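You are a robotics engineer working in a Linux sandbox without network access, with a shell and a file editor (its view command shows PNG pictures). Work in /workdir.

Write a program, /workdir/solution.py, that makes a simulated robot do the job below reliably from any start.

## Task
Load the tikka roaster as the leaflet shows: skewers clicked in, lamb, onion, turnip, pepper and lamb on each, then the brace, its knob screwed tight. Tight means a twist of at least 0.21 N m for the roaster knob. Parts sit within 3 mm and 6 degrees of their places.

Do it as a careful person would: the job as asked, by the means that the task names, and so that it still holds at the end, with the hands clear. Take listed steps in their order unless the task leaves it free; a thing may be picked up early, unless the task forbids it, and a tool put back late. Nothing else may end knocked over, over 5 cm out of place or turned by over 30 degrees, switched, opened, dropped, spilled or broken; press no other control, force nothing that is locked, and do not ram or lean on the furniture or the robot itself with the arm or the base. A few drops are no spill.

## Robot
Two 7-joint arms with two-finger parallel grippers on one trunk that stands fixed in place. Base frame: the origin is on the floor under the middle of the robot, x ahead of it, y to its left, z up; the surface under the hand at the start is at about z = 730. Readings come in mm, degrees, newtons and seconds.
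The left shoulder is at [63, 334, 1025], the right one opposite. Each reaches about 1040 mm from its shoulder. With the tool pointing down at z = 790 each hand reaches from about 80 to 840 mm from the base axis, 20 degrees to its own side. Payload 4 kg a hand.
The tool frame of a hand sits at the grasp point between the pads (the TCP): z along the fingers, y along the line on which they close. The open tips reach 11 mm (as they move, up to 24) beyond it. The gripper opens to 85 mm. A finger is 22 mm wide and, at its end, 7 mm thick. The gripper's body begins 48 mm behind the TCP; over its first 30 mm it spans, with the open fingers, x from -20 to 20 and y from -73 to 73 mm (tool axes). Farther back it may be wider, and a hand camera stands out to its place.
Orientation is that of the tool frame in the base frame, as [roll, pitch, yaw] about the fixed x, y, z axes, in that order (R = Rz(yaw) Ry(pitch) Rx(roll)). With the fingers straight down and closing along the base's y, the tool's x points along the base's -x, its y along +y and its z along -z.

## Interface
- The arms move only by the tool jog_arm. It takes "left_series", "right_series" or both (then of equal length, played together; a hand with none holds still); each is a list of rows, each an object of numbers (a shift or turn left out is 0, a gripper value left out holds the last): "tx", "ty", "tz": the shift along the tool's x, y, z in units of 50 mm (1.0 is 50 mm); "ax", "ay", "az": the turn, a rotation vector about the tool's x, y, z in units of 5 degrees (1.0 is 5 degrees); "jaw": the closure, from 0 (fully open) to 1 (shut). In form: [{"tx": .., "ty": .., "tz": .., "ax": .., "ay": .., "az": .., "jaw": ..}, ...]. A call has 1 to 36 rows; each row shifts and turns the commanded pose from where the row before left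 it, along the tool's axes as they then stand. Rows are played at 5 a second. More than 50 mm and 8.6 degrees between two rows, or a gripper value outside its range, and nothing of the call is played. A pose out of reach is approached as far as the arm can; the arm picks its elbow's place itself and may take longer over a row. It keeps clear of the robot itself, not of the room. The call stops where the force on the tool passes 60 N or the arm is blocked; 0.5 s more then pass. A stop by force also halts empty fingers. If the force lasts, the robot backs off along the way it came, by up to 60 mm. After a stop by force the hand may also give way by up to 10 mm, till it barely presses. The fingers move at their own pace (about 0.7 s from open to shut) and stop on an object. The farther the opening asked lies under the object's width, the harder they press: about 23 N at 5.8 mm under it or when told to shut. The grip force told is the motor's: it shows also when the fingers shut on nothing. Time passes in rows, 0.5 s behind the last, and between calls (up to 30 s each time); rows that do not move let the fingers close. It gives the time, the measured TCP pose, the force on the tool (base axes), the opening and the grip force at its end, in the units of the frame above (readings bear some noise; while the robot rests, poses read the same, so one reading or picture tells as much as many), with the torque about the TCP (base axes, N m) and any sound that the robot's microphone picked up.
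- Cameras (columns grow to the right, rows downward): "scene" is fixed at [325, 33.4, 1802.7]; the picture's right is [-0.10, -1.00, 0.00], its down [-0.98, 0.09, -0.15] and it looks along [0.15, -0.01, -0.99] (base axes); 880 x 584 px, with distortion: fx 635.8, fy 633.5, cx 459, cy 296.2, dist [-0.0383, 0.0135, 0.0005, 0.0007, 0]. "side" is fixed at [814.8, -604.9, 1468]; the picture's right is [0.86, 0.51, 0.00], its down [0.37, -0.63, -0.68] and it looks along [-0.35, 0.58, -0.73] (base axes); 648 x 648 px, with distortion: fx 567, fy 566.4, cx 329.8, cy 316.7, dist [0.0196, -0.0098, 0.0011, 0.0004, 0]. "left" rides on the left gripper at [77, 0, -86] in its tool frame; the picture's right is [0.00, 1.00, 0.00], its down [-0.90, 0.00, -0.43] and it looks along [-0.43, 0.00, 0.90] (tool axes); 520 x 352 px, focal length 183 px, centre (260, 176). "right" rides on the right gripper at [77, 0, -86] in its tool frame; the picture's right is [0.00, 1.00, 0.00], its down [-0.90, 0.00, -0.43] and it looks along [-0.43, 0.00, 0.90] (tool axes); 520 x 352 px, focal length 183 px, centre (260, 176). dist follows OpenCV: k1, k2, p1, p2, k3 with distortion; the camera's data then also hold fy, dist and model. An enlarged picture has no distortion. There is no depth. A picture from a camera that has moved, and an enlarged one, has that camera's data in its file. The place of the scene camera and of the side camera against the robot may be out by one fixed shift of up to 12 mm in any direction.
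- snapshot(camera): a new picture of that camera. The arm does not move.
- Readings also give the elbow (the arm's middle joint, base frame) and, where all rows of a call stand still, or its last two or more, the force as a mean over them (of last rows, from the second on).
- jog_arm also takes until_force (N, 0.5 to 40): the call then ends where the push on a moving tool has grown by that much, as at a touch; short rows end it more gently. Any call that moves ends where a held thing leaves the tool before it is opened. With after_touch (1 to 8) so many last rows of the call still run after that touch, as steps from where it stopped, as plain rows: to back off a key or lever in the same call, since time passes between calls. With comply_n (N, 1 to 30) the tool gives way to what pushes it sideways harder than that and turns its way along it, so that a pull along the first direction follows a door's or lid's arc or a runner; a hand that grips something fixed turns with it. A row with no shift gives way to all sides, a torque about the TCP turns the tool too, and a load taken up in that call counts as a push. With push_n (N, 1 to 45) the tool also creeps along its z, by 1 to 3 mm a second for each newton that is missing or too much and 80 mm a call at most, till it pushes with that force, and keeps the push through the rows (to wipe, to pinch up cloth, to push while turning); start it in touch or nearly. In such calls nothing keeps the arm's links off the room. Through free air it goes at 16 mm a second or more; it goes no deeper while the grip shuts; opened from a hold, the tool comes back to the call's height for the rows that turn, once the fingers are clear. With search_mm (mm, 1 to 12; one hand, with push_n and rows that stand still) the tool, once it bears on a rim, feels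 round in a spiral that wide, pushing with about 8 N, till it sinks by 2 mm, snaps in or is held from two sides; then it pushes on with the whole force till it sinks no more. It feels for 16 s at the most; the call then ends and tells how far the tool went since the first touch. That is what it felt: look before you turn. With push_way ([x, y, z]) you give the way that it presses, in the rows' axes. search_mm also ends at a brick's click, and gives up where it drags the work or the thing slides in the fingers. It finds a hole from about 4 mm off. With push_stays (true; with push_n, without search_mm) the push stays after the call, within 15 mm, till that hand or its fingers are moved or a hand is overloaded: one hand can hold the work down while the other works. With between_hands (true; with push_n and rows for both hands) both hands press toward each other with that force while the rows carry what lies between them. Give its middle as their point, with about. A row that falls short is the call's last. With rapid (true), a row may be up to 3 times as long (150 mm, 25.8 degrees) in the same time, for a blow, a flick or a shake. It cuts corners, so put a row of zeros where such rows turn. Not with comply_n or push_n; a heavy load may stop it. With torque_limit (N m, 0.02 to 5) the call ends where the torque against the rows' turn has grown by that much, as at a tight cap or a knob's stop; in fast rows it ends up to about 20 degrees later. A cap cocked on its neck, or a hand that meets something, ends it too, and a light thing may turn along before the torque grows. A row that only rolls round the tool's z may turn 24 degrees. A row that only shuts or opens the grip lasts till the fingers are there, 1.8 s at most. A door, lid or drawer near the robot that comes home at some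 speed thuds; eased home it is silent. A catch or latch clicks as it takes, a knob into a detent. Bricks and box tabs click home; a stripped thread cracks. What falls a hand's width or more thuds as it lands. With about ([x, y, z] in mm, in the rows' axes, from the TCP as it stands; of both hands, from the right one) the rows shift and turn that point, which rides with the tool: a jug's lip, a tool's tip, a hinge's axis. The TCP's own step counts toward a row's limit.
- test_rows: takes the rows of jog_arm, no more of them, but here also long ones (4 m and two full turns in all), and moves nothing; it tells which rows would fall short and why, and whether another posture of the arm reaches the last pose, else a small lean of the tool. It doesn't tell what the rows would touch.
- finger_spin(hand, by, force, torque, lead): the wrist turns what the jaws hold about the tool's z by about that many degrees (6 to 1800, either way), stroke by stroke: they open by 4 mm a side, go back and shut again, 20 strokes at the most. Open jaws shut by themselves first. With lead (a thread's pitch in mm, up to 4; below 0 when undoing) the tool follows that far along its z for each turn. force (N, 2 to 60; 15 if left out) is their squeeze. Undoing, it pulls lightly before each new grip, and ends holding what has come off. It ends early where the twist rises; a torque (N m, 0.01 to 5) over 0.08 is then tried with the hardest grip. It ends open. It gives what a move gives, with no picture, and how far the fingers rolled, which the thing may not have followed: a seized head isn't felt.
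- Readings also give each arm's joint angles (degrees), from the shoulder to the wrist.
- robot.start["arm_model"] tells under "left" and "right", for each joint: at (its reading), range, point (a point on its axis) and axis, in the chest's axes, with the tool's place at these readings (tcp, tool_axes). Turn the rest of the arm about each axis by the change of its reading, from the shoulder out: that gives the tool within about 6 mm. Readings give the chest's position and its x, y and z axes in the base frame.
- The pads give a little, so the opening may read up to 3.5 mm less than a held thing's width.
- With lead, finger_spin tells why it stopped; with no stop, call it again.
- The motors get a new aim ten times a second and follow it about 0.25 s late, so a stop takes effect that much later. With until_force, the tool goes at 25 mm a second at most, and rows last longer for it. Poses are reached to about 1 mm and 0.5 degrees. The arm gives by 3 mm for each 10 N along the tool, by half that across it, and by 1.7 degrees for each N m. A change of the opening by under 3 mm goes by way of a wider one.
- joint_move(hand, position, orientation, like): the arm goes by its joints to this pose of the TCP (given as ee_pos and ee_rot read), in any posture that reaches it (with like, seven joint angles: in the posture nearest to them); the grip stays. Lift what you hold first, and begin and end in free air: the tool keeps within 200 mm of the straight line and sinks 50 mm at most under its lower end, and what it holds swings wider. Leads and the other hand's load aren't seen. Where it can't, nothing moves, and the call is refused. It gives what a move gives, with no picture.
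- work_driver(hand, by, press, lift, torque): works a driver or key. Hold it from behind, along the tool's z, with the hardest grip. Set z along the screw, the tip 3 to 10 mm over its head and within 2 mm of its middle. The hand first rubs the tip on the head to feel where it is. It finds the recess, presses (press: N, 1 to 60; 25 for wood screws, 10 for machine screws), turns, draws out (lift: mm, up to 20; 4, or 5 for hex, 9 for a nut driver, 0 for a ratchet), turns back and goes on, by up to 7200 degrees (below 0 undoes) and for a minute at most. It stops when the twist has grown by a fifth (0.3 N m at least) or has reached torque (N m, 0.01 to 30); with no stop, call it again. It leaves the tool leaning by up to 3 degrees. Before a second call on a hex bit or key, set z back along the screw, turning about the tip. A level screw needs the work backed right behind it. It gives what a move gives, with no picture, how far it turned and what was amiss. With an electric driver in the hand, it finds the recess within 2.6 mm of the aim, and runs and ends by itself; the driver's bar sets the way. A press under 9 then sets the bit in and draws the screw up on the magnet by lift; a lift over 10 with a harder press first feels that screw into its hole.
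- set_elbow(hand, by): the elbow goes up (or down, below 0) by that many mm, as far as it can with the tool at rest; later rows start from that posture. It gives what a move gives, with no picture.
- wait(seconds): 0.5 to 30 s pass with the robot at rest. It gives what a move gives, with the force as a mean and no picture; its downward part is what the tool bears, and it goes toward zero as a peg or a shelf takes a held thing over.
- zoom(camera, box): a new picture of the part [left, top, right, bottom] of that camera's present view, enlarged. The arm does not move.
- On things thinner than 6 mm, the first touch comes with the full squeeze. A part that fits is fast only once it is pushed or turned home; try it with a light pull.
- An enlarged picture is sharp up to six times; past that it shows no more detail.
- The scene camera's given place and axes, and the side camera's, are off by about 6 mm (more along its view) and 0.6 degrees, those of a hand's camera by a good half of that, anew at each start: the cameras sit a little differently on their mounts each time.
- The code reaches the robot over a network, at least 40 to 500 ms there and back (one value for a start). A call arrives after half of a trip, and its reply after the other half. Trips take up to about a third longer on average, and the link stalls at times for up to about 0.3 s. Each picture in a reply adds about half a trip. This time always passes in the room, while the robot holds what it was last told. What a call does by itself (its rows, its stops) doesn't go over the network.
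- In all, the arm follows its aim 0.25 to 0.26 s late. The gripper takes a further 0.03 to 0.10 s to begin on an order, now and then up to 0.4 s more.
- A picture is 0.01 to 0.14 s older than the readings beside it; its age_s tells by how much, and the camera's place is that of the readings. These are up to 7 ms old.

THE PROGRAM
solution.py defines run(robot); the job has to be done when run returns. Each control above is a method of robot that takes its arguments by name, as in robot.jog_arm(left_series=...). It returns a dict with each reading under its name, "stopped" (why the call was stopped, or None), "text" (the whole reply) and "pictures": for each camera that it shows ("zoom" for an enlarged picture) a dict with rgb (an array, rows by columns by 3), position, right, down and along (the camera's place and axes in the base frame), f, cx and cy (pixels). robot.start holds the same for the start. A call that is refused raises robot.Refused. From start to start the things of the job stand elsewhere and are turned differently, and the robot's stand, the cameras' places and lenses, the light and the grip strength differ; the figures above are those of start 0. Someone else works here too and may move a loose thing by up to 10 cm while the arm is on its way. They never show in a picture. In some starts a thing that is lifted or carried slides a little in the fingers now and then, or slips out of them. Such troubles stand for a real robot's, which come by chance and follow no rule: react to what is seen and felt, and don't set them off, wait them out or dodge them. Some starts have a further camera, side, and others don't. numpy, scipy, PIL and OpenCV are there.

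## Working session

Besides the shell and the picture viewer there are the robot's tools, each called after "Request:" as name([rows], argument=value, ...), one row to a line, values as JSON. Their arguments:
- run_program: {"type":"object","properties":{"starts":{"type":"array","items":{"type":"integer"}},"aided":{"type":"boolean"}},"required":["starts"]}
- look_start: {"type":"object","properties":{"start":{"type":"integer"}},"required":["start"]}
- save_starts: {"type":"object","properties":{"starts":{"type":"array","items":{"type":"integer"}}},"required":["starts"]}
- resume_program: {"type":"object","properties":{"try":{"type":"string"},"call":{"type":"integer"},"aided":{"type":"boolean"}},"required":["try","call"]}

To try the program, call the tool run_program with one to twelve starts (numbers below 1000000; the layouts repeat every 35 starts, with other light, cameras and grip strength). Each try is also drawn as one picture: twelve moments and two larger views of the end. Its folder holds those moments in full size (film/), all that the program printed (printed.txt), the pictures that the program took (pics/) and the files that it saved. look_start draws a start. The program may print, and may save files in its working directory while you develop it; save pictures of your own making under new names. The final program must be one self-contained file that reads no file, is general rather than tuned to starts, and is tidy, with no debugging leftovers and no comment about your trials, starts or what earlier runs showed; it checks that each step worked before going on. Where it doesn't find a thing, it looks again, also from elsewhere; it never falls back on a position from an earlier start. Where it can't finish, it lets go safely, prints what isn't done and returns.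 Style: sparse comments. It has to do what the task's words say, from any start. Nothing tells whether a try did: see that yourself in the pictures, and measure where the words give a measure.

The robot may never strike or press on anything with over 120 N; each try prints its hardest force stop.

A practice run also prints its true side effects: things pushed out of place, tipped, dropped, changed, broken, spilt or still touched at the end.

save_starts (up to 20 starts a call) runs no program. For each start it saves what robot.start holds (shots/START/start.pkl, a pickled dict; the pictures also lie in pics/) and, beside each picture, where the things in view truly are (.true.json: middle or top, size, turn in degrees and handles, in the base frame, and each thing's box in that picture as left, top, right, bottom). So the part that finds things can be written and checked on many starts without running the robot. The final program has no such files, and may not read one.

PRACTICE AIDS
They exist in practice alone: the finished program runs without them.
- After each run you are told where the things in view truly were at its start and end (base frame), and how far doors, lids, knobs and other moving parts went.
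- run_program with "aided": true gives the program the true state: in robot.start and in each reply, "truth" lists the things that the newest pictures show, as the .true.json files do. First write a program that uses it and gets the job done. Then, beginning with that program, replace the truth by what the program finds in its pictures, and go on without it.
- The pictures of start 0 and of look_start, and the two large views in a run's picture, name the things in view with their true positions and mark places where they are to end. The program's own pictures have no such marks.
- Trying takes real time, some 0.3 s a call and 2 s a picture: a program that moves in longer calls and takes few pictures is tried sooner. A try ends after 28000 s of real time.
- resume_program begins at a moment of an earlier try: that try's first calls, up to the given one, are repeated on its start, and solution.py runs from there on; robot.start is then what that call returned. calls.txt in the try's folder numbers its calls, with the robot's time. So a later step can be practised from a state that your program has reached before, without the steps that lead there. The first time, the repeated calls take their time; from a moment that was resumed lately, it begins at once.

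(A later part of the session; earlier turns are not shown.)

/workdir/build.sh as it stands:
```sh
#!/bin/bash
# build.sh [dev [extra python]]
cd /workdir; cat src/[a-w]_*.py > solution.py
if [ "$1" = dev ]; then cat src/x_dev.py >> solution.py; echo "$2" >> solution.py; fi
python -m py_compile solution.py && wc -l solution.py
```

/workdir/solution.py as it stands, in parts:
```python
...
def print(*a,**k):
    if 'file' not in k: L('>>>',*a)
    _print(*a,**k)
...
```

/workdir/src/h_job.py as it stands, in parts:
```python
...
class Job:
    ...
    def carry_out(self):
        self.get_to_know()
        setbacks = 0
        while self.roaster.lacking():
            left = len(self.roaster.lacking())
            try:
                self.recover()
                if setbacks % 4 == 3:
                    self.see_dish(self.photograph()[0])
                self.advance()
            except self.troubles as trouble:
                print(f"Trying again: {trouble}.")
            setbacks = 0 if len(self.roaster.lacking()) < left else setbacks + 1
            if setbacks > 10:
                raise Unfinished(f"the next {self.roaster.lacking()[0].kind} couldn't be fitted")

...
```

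View /workdir/v/a.png

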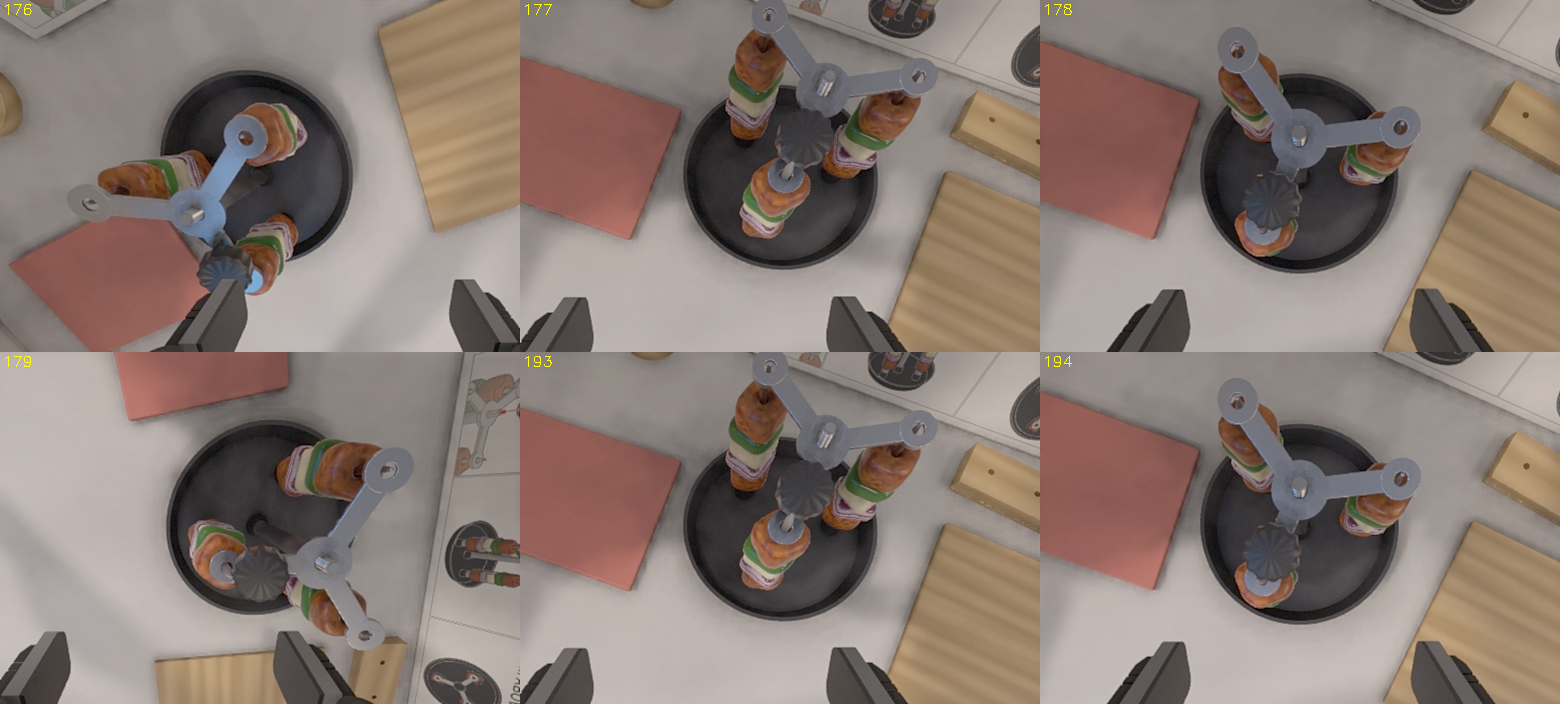

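```bash
cd /workdir; sed -i 's/if setbacks > 10:/if setbacks > 15:/' src/h_job.py; cat src/a_core.py; sed -n '48,/^def edge_score/p' src/b_shot.py
```

```text
from itertools import combinations, product

import cv2
import numpy as np
from scipy.optimize import least_squares
from scipy.spatial import cKDTree
from scipy.spatial.transform import Rotation

UP = np.array([0.0, 0.0, 1.0])
TABLE, BOARD = 730.0, 739.0
norm, inverse = np.linalg.norm, np.linalg.inv


class Setback(Exception):
    """A step went wrong and may be tried again."""


def unit(v):
    return v / (norm(v, axis=-1, keepdims=True) + 1e-12)


def spin(axis, degrees):
    """Rotation matrices about a coordinate axis (0, 1 or 2)."""
    a = np.radians(degrees)
    i, j = (axis + 1) % 3, (axis + 2) % 3
    R = np.zeros(np.shape(a) + (3, 3))
    R[..., axis, axis] = 1
    R[..., i, i] = R[..., j, j] = np.cos(a)
    R[..., j, i] = np.sin(a)
    R[..., i, j] = -np.sin(a)
    return R


def rotation(vector):
    return Rotation.from_rotvec(vector, degrees=True).as_matrix()


def frame(p=(0, 0, 0), R=np.eye(3)):
    T = np.zeros(np.broadcast_shapes(np.shape(p)[:-1], np.shape(R)[:-2]) + (4, 4))
    T[..., :3, :3], T[..., :3, 3], T[..., 3, 3] = R, p, 1
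    return T


def shifted(T, shift):
    return frame(T[..., :3, 3] + shift, T[..., :3, :3])


def apply(T, P):
    return P @ np.swapaxes(T[..., :3, :3], -1, -2) + T[..., None, :3, 3]


def rigid(model, points):
    """The poses that carry the model's points closest to each set of points."""
    middle = points.mean(-2)
    u, _, v = np.linalg.svd(np.swapaxes(points - middle[..., None, :], -1, -2) @ (model - model.mean(0)))
    u[..., 2] *= np.linalg.det(u @ v)[..., None]
    return frame(middle, u @ v) @ frame(-model.mean(0))


def down(heading, tilt):
    """Tool pointing down, camera toward heading, then tilted so that it points that way."""
    return spin(2, heading) @ spin(0, 180) @ spin(1, tilt)


def aimed(at, along):
    """Poses whose z points along a direction."""
    return frame(at, spin(2, bearing(along)) @ spin(1, np.degrees(np.arccos(unit(along)[..., 2]))))


def bearing(v):
    return np.degrees(np.arctan2(v[..., 1], v[..., 0]))


def lean(T):
    return np.degrees(np.arccos(np.clip(T[..., 2, 2], -1, 1)))


def zyz(R):
    return bearing(R[..., 2]), lean(R), 180 - bearing(R[..., 2, :])


def over(value, limit):
    return np.maximum(value - limit, 0)


def climb(rate, spread):
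    """The best-rated parameters round zero, by sampling ever closer to the best so far."""
    random, middle, spread = np.random.default_rng(0), np.zeros(len(spread)), np.diag(np.square(spread))
    for _ in range(8):
        tries = random.multivariate_normal(middle, spread, 200)
        best = tries[np.argsort(-rate(tries))[:20]]
        middle, spread = best.mean(0), (best - middle).T @ (best - middle) / len(best)
    return middle


class Kinematics:
    UPPER, FORE, HAND = 420.8, 314.4, 309.5
    SWIVELS = np.arange(-60, 61, 10.0)

    def __init__(self, side, chest):
        self.side = side
        self.shoulder = np.array(chest) + [60, 330 * side, 0]
        self.signs = np.array([-side, 1, side, 1, side, 1, side])

    def forward(self, q):
        a = np.moveaxis(q * self.signs, -1, 0)
        upper = spin(2, a[0]) @ spin(1, a[1]) @ spin(2, a[2])
        fore = upper @ spin(1, a[3])
        R = fore @ spin(2, a[4]) @ spin(1, a[5]) @ spin(2, a[6] + 180)
        elbow = self.shoulder + self.UPPER * upper[..., 2]
        wrist = elbow + self.FORE * fore[..., 2]
        return elbow, wrist, frame(wrist + self.HAND * R[..., 2], R)

    def postures(self, T):
        """Joint angles for each elbow swivel and both wrist folds: (..., postures, 7)."""
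        w = T[..., None, :3, 3] - self.HAND * T[..., None, :3, 2] - self.shoulder
        d, a, b = norm(w, axis=-1), self.UPPER, self.FORE
        bend = np.degrees(np.arccos(np.clip((d * d - a * a - b * b) / (2 * a * b), -1, 1)))
        lift = np.degrees(np.arccos(np.clip((d * d + a * a - b * b) / (2 * a * d), -1, 1)))
        aim = spin(2, bearing(w)) @ spin(1, np.degrees(np.arccos(w[..., 2] / d)))
        upper = aim @ spin(2, self.SWIVELS) @ spin(1, -lift)
        wrist = np.swapaxes(upper @ spin(1, bend), -1, -2) @ T[..., None, :3, :3] @ spin(2, 180)
        q = np.stack(np.broadcast_arrays(*zyz(upper), bend, *zyz(wrist)), -1)
        folded = q * [1, 1, 1, 1, 1, -1, 1] + [0, 0, 0, 0, 180, 0, 180]
        return (np.concatenate([q, folded], -2) * self.signs + 180) % 360 - 180

    def strain(self, q):
        """About 0 for an easy posture, over 1 near a joint limit or a singularity."""
        a = np.abs(np.moveaxis(q, -1, 0))
        terms = [over(a[4], 135) / 28, over(a[6], 140) / 24, over(55, a[3]) / 30, over(a[3], 128) / 8,
                 over(20, a[3]) / 4, over(32, a[5]) / 18, over(a[5], 95) / 15 + over(a[5], 110) / 2,
                 over(22, a[1]) / 14, a[2] / 200]
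        return sum(t * t for t in terms)
class Shot:
    """A hand camera's picture as white-balanced log colours; what the hand hides is NaN."""

    def __init__(self, picture, camera, tool, opening):
        self.camera, self.tool, self.rgb = camera, tool, picture["rgb"]
        self.f, self.centre = picture["f"], np.array([picture["cx"], picture["cy"]])
        self.log = cv2.GaussianBlur(np.log(self.rgb.astype(np.float32) + 10), (0, 0), 0.8)
        margin = 0.8 if camera.calibrated else 6
        fingers = box_corners(hand_boxes(opening)[:10] + [[-margin], [margin]])
        self.hide(apply(tool, np.maximum(fingers, [-99, -99, -75])))
        if camera.white is not None:
            self.balance()

    def balance(self):
        """Takes out the camera's white and then the light's local tint, as the bare counter shows it."""
        self.log -= self.camera.white
        cells = np.maximum(PICTURE * (self.eye[2] - TABLE) / self.f / 6, 4).astype(int)
        small, tint = cv2.resize(self.log, cells, interpolation=cv2.INTER_AREA), 0
        for limit in (0.12, 0.06):
            red, _, green, light = hues(small - tint)
            plain = (np.abs(green) < limit) & (np.abs(red) < limit + 0.04) & (light > -1.1)
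            channels = np.where(plain, np.moveaxis(small, -1, 0) - light, np.nan)
            tint = np.stack([mean_over(channel, disc(13), 0.12) for channel in channels], -1)
        self.log -= cv2.resize(tint, PICTURE)

    def hide(self, bodies):
        """Blanks out convex bodies, each given by its corners."""
        hidden = np.zeros(self.log.shape[:2], np.uint8)
        for body in bodies:
            corners = self.project(body)
            corners = corners[np.isfinite(corners[:, 0])]
            if len(corners):
                cv2.fillConvexPoly(hidden, cv2.convexHull(corners.astype(np.int32)), 1)
        self.log[hidden > 0] = np.nan

    @property
    def pose(self):
        return self.tool @ self.camera.mount

    @property
    def eye(self):
        return self.pose[:3, 3]

    def project(self, P):
        pose = self.pose
        q = (P - pose[:3, 3]) @ pose[:3, :3]
        return q[..., :2] / np.where(q[..., 2:] > 1, q[..., 2:], np.nan) * self.f + self.centre

    def rays(self, uv):
        xy = (uv - self.centre) / self.f
        return unit(np.concatenate([xy, np.ones_like(xy[..., :1])], -1)) @ self.pose[:3, :3].T

    def on_level(self, uv, z):
        ray = self.rays(uv)
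        return self.eye + ray * (z - self.eye[2]) / ray[..., 2:]

    def scale(self, P):
        """Pixels to the millimetre at P."""
        return self.f / ((P - self.eye) @ self.pose[:3, 2])

    def colours(self, P):
        return sample(self.log, self.project(P))

    def across(self, P, tangents):
        """Where outline points appear, and the picture's direction across the outline there."""
        uv = self.project(P)
        along = unit(self.project(P + 0.1 * tangents) - uv)
        return uv, np.stack([-along[..., 1], along[..., 0]], -1)

    def step(self, uv, normal, polarity, width=0.8):
        """Edge strength: the rise in brightness (polarity 1 or -1) or any change of colour (0)."""
        change = sample(self.log, uv + width * normal) - sample(self.log, uv - width * normal)
        return np.where(polarity == 0, norm(change, axis=-1) / 1.7, polarity * change.mean(-1))


class Camera:
    def __init__(self):
        self.mount, self.calibrated, self.white = MOUNT, False, None

    def balance(self, shots, bare_points):
        """Takes the usual colour at these points for white."""
        self.white = np.nanmedian([shot.colours(bare_points) for shot in shots[::3]], (0, 1, 2)).astype(np.float32)
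        for shot in shots:
            shot.balance()


def outline(points, tangents, polarity=0):
    """Rows of point, tangent and edge polarity."""
    points, tangents = np.broadcast_arrays(points, tangents)
    return np.concatenate([points, tangents, np.full(points.shape[:-1] + (1,), polarity)], -1).reshape(-1, 7)


def circle(centre, radius, count, polarity=0, R=np.eye(3)):
    turns = R @ spin(2, np.arange(count) * 360 / count)
    return outline(centre + radius * turns[..., 0], turns[..., 1], polarity)


def line(a, b, count, polarity=0):
    a, b = np.array(a, float), np.array(b, float)
    return outline(a + np.linspace(0, 1, count)[:, None] * (b - a), unit(b - a), polarity)


def polygon(corners, spacing):
    sides = zip(corners, np.roll(corners, -1, 0))
    return np.vstack([line(a, b, int(norm(b - a) / spacing) + 2)[1:-1] for a, b in sides])


def placed(T, model):
    return np.c_[apply(T, model[:, :3]), model[:, 3:6] @ T[:3, :3].T, model[:, 6]]


def flanks(a, b, radii, count, eye):
    """The two edges that a rod or a cone from a to b shows to the eye."""
    side = unit(np.cross(b - a, a - eye))
    return np.vstack([line(a + k * radii[0] * side, b + k * radii[-1] * side, count) for k in (1, -1)])


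def silhouette(model, thickness, eye):
    """A plate's outline as the eye sees it: the lower edge where its side faces the eye."""
    facing = np.cross(eye - model[:, :3], model[:, 3:6])[:, 2] > 0
    return model - np.outer(facing, [0, 0, thickness, 0, 0, 0, 0])


def turned(cylinders, eye):
    """The silhouette of cylinders (radius, bottom, top) round z; its other points are NaN."""
    model = []
    for radius, bottom, top in cylinders:
        model += [circle(z * UP, radius, int(2.4 * radius)) for z in (bottom, top)]
        model.append(flanks((bottom + 1.5) * UP, (top - 1.5) * UP, [radius], int(np.sqrt(1.5 * (top - bottom))), eye))
    model, (radius, bottom, top) = np.vstack(model), np.transpose(cylinders)
    sight = model[:, None, :3] + np.linspace(-24, 24, 24)[:, None] * unit(eye - model[:, None, :3])
    inside = (norm(sight[..., :2], axis=-1)[..., None] < radius - 0.1) & (sight[..., 2:] > bottom) & (sight[..., 2:] < top)
    model[inside.any((1, 2))] = np.nan
    return model


def edge_score(shots, model, poses, slack=1.0, contrast=0.15):
```

```bash
cd /workdir; sed -n '/^def ridge/,$p' src/b_shot.py; sed -n '50,$p' src/c_things.py; awk 'length>125 {print FILENAME": "FNR": "length}' src/[a-h]_*.py
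```

```text
def ridge(shot, points, along, half):
    """How much the picture looks like a grey bar of this half width at each point, 0 to 1."""
    side = unit(np.cross(along, points - shot.eye))[..., None, :]
    offsets = np.multiply.outer(half, [-1, -0.65, 0, 0.65, 1]) + [-2, 0, 0, 0, 2]
    seen = shot.colours(points[..., None, :] + offsets[..., None] * side)
    left, inner, right = seen[..., :1, :], seen[..., 1:-1, :], seen[..., -1:, :]
    contrast = np.minimum(norm(inner - left, axis=-1), norm(inner - right, axis=-1)).mean(-1)
    contrast = over(contrast, 0.4 * norm(left - right, axis=-1)[..., 0] + 0.02)
    return np.tanh(contrast / 0.15) * (1 - np.tanh(over(np.ptp(inner.mean(-2), axis=-1), 0.2) / 0.1))


def bars(shot):
    """The ends of thin grey bars in a picture, as if they lay on the counter."""
    blue = np.clip(200 + 90 * np.nan_to_num(shot.log[..., 2]), 0, 255).astype(np.uint8)
    ends = shot.on_level(cv2.createLineSegmentDetector().detect(blue)[0].reshape(-1, 2, 2) + 0.5, TABLE + 15)
    ends = ends[norm(ends[:, 1] - ends[:, 0], axis=-1) > 14]
    along = unit(ends[:, 1] - ends[:, 0])[:, None, None]
    ends = ends[:, None] + np.arange(-3, 3.1, 0.75)[:, None, None] * np.cross(along, UP)
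    score = np.nan_to_num(ridge(shot, np.linspace(ends[:, :, 0], ends[:, :, 1], 8, axis=2), along, 2.8)).mean(-1)
    best = np.argsort(-score.max(1))[:min(25, np.sum(score.max(1) > 0.35))]
    return ends[best, score[best].argmax(1)]


def bars_in_space(shots):
    """The bars of each picture, and the bars in space that those of two pictures might be."""
    seen = [(shot.eye, bars(shot)) for shot in shots]
    found = [ends for _, ends in seen]
    for (eye, ends), (other_eye, others) in combinations(seen, 2):
        normals, rays = unit(np.cross(others[:, 0] - other_eye, others[:, 1] - other_eye)), (ends - eye)[:, None]
        met = eye + rays * ((normals @ (other_eye - eye))[:, None, None] / (rays @ normals[..., None]))
        low = (np.abs(met[..., 2] - TABLE - 85) < 95).all(-1)
        found.append(met[low & (norm(met.mean(2) - others.mean(1), axis=-1) < 200)])
    return np.concatenate(found)


def flat_edges(shot, points):
    """The edges seen at a grid of level points, as doubled directions of length 0 to 1."""
    view = np.stack([cv2.GaussianBlur(c, (3, 3), 0.6) for c in np.moveaxis(shot.colours(points), -1, 0)], -1)
    gx, gy = np.gradient(view, axis=(0, 1))
    edges = ((gx + 1j * gy) ** 2).sum(-1)
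    return edges / (np.abs(edges) + 1e-3)


def spread_over(values, kernel):
    return cv2.filter2D(np.nan_to_num(values).astype(np.float32), -1, kernel.astype(np.float32),
                        borderType=cv2.BORDER_CONSTANT)


def mean_over(values, kernel, least=0.4):
    return spread_over(values, kernel) / np.maximum(spread_over(np.isfinite(values), kernel), least)


def disc(outer, inner=0.0):
    r = norm(grid(np.zeros(3), int(outer) + 1, 1), axis=-1)
    kernel = (r <= outer) & (r >= inner)
    return kernel / kernel.sum()


def peaks(score, points, floor, apart):
    """The best places of a score over a grid of points, best first."""
    found, score = [], score.copy()
    while score.max() > floor and len(found) < 20:
        at = np.unravel_index(score.argmax(), score.shape)
        found.append((points[at], score[at]))
        score[norm((points - points[at])[..., :2], axis=-1) < apart] = floor
    return found


def match_flat(shots, model, points, turns, bonus=0):
    """Searches a grid of level points for a flat outline; returns poses with their scores (0 to 1), best first."""
    step = points[1, 0, 0] - points[0, 0, 0]
    edges = np.array([flat_edges(shot, points) for shot in shots])
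    edges = np.nansum(edges, 0) / np.maximum(np.isfinite(edges).sum(0), 1)
    best, heading = np.full(edges.shape, -2.0), np.zeros(edges.shape)
    for turn in turns:
        m = placed(frame(R=spin(2, turn)), model)
        cells = np.round(m[:, :2] / step).astype(int)
        half = np.abs(cells).max(0)
        kernel = np.zeros(2 * half + 1, complex)
        np.add.at(kernel, tuple((cells + half).T), -(m[:, 3] + 1j * m[:, 4]) ** 2 / len(m))
        score = spread_over(edges.real, kernel.real) + spread_over(edges.imag, kernel.imag) + bonus
        heading[score > best] = turn
        best = np.maximum(best, score)
    return [(frame(at[:3], spin(2, at[3])), score) for at, score in peaks(best, np.dstack([points, heading]), -2, 60)]
    return balls(np.linspace(foot, top, int(norm(top - foot) / spacing) + 2), radius)


PUCK = np.vstack([balls(circle(z * UP, radius, 24)[:, :3], 6) for z in (-10, -17) for radius in (9, 18, 27)])


def placed_balls(T, body):
    return np.c_[apply(T, body[:, :3]), body[:, 3]]


def nudged(pose, x, pivot=np.zeros(3)):
    return pose @ frame(pivot + x[..., :3], rotation(x[..., 3:])) @ frame(-pivot)


def find_wall(shots):
    points = grid(COUNTER + [0, 470, 0], (350, 200), 2)
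    return match_flat(shots, line([-300, 0, 0], [300, 0, 0], 150), points, np.arange(-4, 4.1, 0.25))[0]


def find_leaflet(shots):
    points = grid(COUNTER + [220, -60, 6], (130, 400), 2)
    foot = match_flat(shots, line(*LEAFLET[:2], 100), points, np.arange(-6, 6.1, 0.5))[0][0]
    poses = foot @ frame(grid(np.zeros(3), (15, 200), 3).reshape(-1, 3))
    scores = edge_score(shots, polygon(LEAFLET, 12), poses, 2.5)
    return poses[scores.argmax()], scores.max()


def find_stand(shots, centre, reach):
    points = grid(centre + 18 * UP, reach, 2)
    wood = spread_over(colour_share("wood", shots, points), disc(16))
    return match_flat(shots, polygon(STAND, 3), points, np.arange(0, 180, 3), np.minimum(wood, 0.25) - 0.25)[0]


def seen_from(pose, shot):
    """Where the eye is in the frame of a pose."""
    return (shot.eye - pose[:3, 3]) @ pose[:3, :3]
```

```bash
cd /workdir/dev; cat > e6.py <<'E'
import glob
heads={'b':'Pictures and outlines in them','c':"Colours and the counter's fixtures",'d':'The parts: how each is found, measured and held','e':'What is known of the roaster and the counter','f':'One arm with its hand and camera','g':'Choosing grips, seats and routes','h':'The job'}
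for f in glob.glob('/workdir/src/[a-h]_*.py'):
    s=open(f).read(); k=f.split('/')[-1][0]
    if k=='a':
        s='''"""Loads the tikka roaster: skewers, five layers of food, the brace and its knob.

Everything is found with the hand cameras. Lengths are in mm, angles in degrees, poses are 4 x 4 matrices.
"""
import warnings
'''+s.replace('''norm, inverse = np.linalg.norm, np.linalg.inv
''','''norm, inverse = np.linalg.norm, np.linalg.inv
warnings.simplefilter("ignore", RuntimeWarning)  # NaN stands for whatever a picture doesn't show
''')
    else: s='\n\n# '+heads[k]+'\n\n'+s.lstrip('\n')
    open(f,'w').write(s)
E
python e6.py; cd ..; cp -r src dev/src_029; ./build.sh; head -20 solution.py; grep -n "^# " solution.py; grep -nE "open\(|pickle|truth|import " solution.py; python - <<'E'
import ast,re
s=open('/workdir/solution.py').read(); t=ast.parse(s)
names=[n.name for n in ast.walk(t) if isinstance(n,(ast.FunctionDef,ast.ClassDef))]+[x.id for n in t.body if isinstance(n,ast.Assign) for x in ast.walk(n) if isinstance(x,ast.Name) and isinstance(x.ctx,ast.Store)]
print('unused:',[n for n in set(names) if len(re.findall(r'\b'+n+r'\b',s))<2])
E
```

```text
2298 solution.py
"""Loads the tikka roaster: skewers, five layers of food, the brace and its knob.

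Everything is found with the hand cameras. Lengths are in mm, angles in degrees, poses are 4 x 4 matrices.
"""
import warnings
from itertools import combinations, product

import cv2
import numpy as np
from scipy.optimize import least_squares
from scipy.spatial import cKDTree
from scipy.spatial.transform import Rotation

UP = np.array([0.0, 0.0, 1.0])
TABLE, BOARD = 730.0, 739.0
norm, inverse = np.linalg.norm, np.linalg.inv
warnings.simplefilter("ignore", RuntimeWarning)  # NaN stands for whatever a picture doesn't show


class Setback(Exception):
142:# Pictures and outlines in them
468:# Colours and the counter's fixtures
555:# The parts: how each is found, measured and held
1103:# What is known of the roaster and the counter
1371:# One arm with its hand and camera
1538:# Choosing grips, seats and routes
1776:# The job
5:import warnings
6:from itertools import combinations, product
8:import cv2
9:import numpy as np
10:from scipy.optimize import least_squares
11:from scipy.spatial import cKDTree
12:from scipy.spatial.transform import Rotation
unused: []
```

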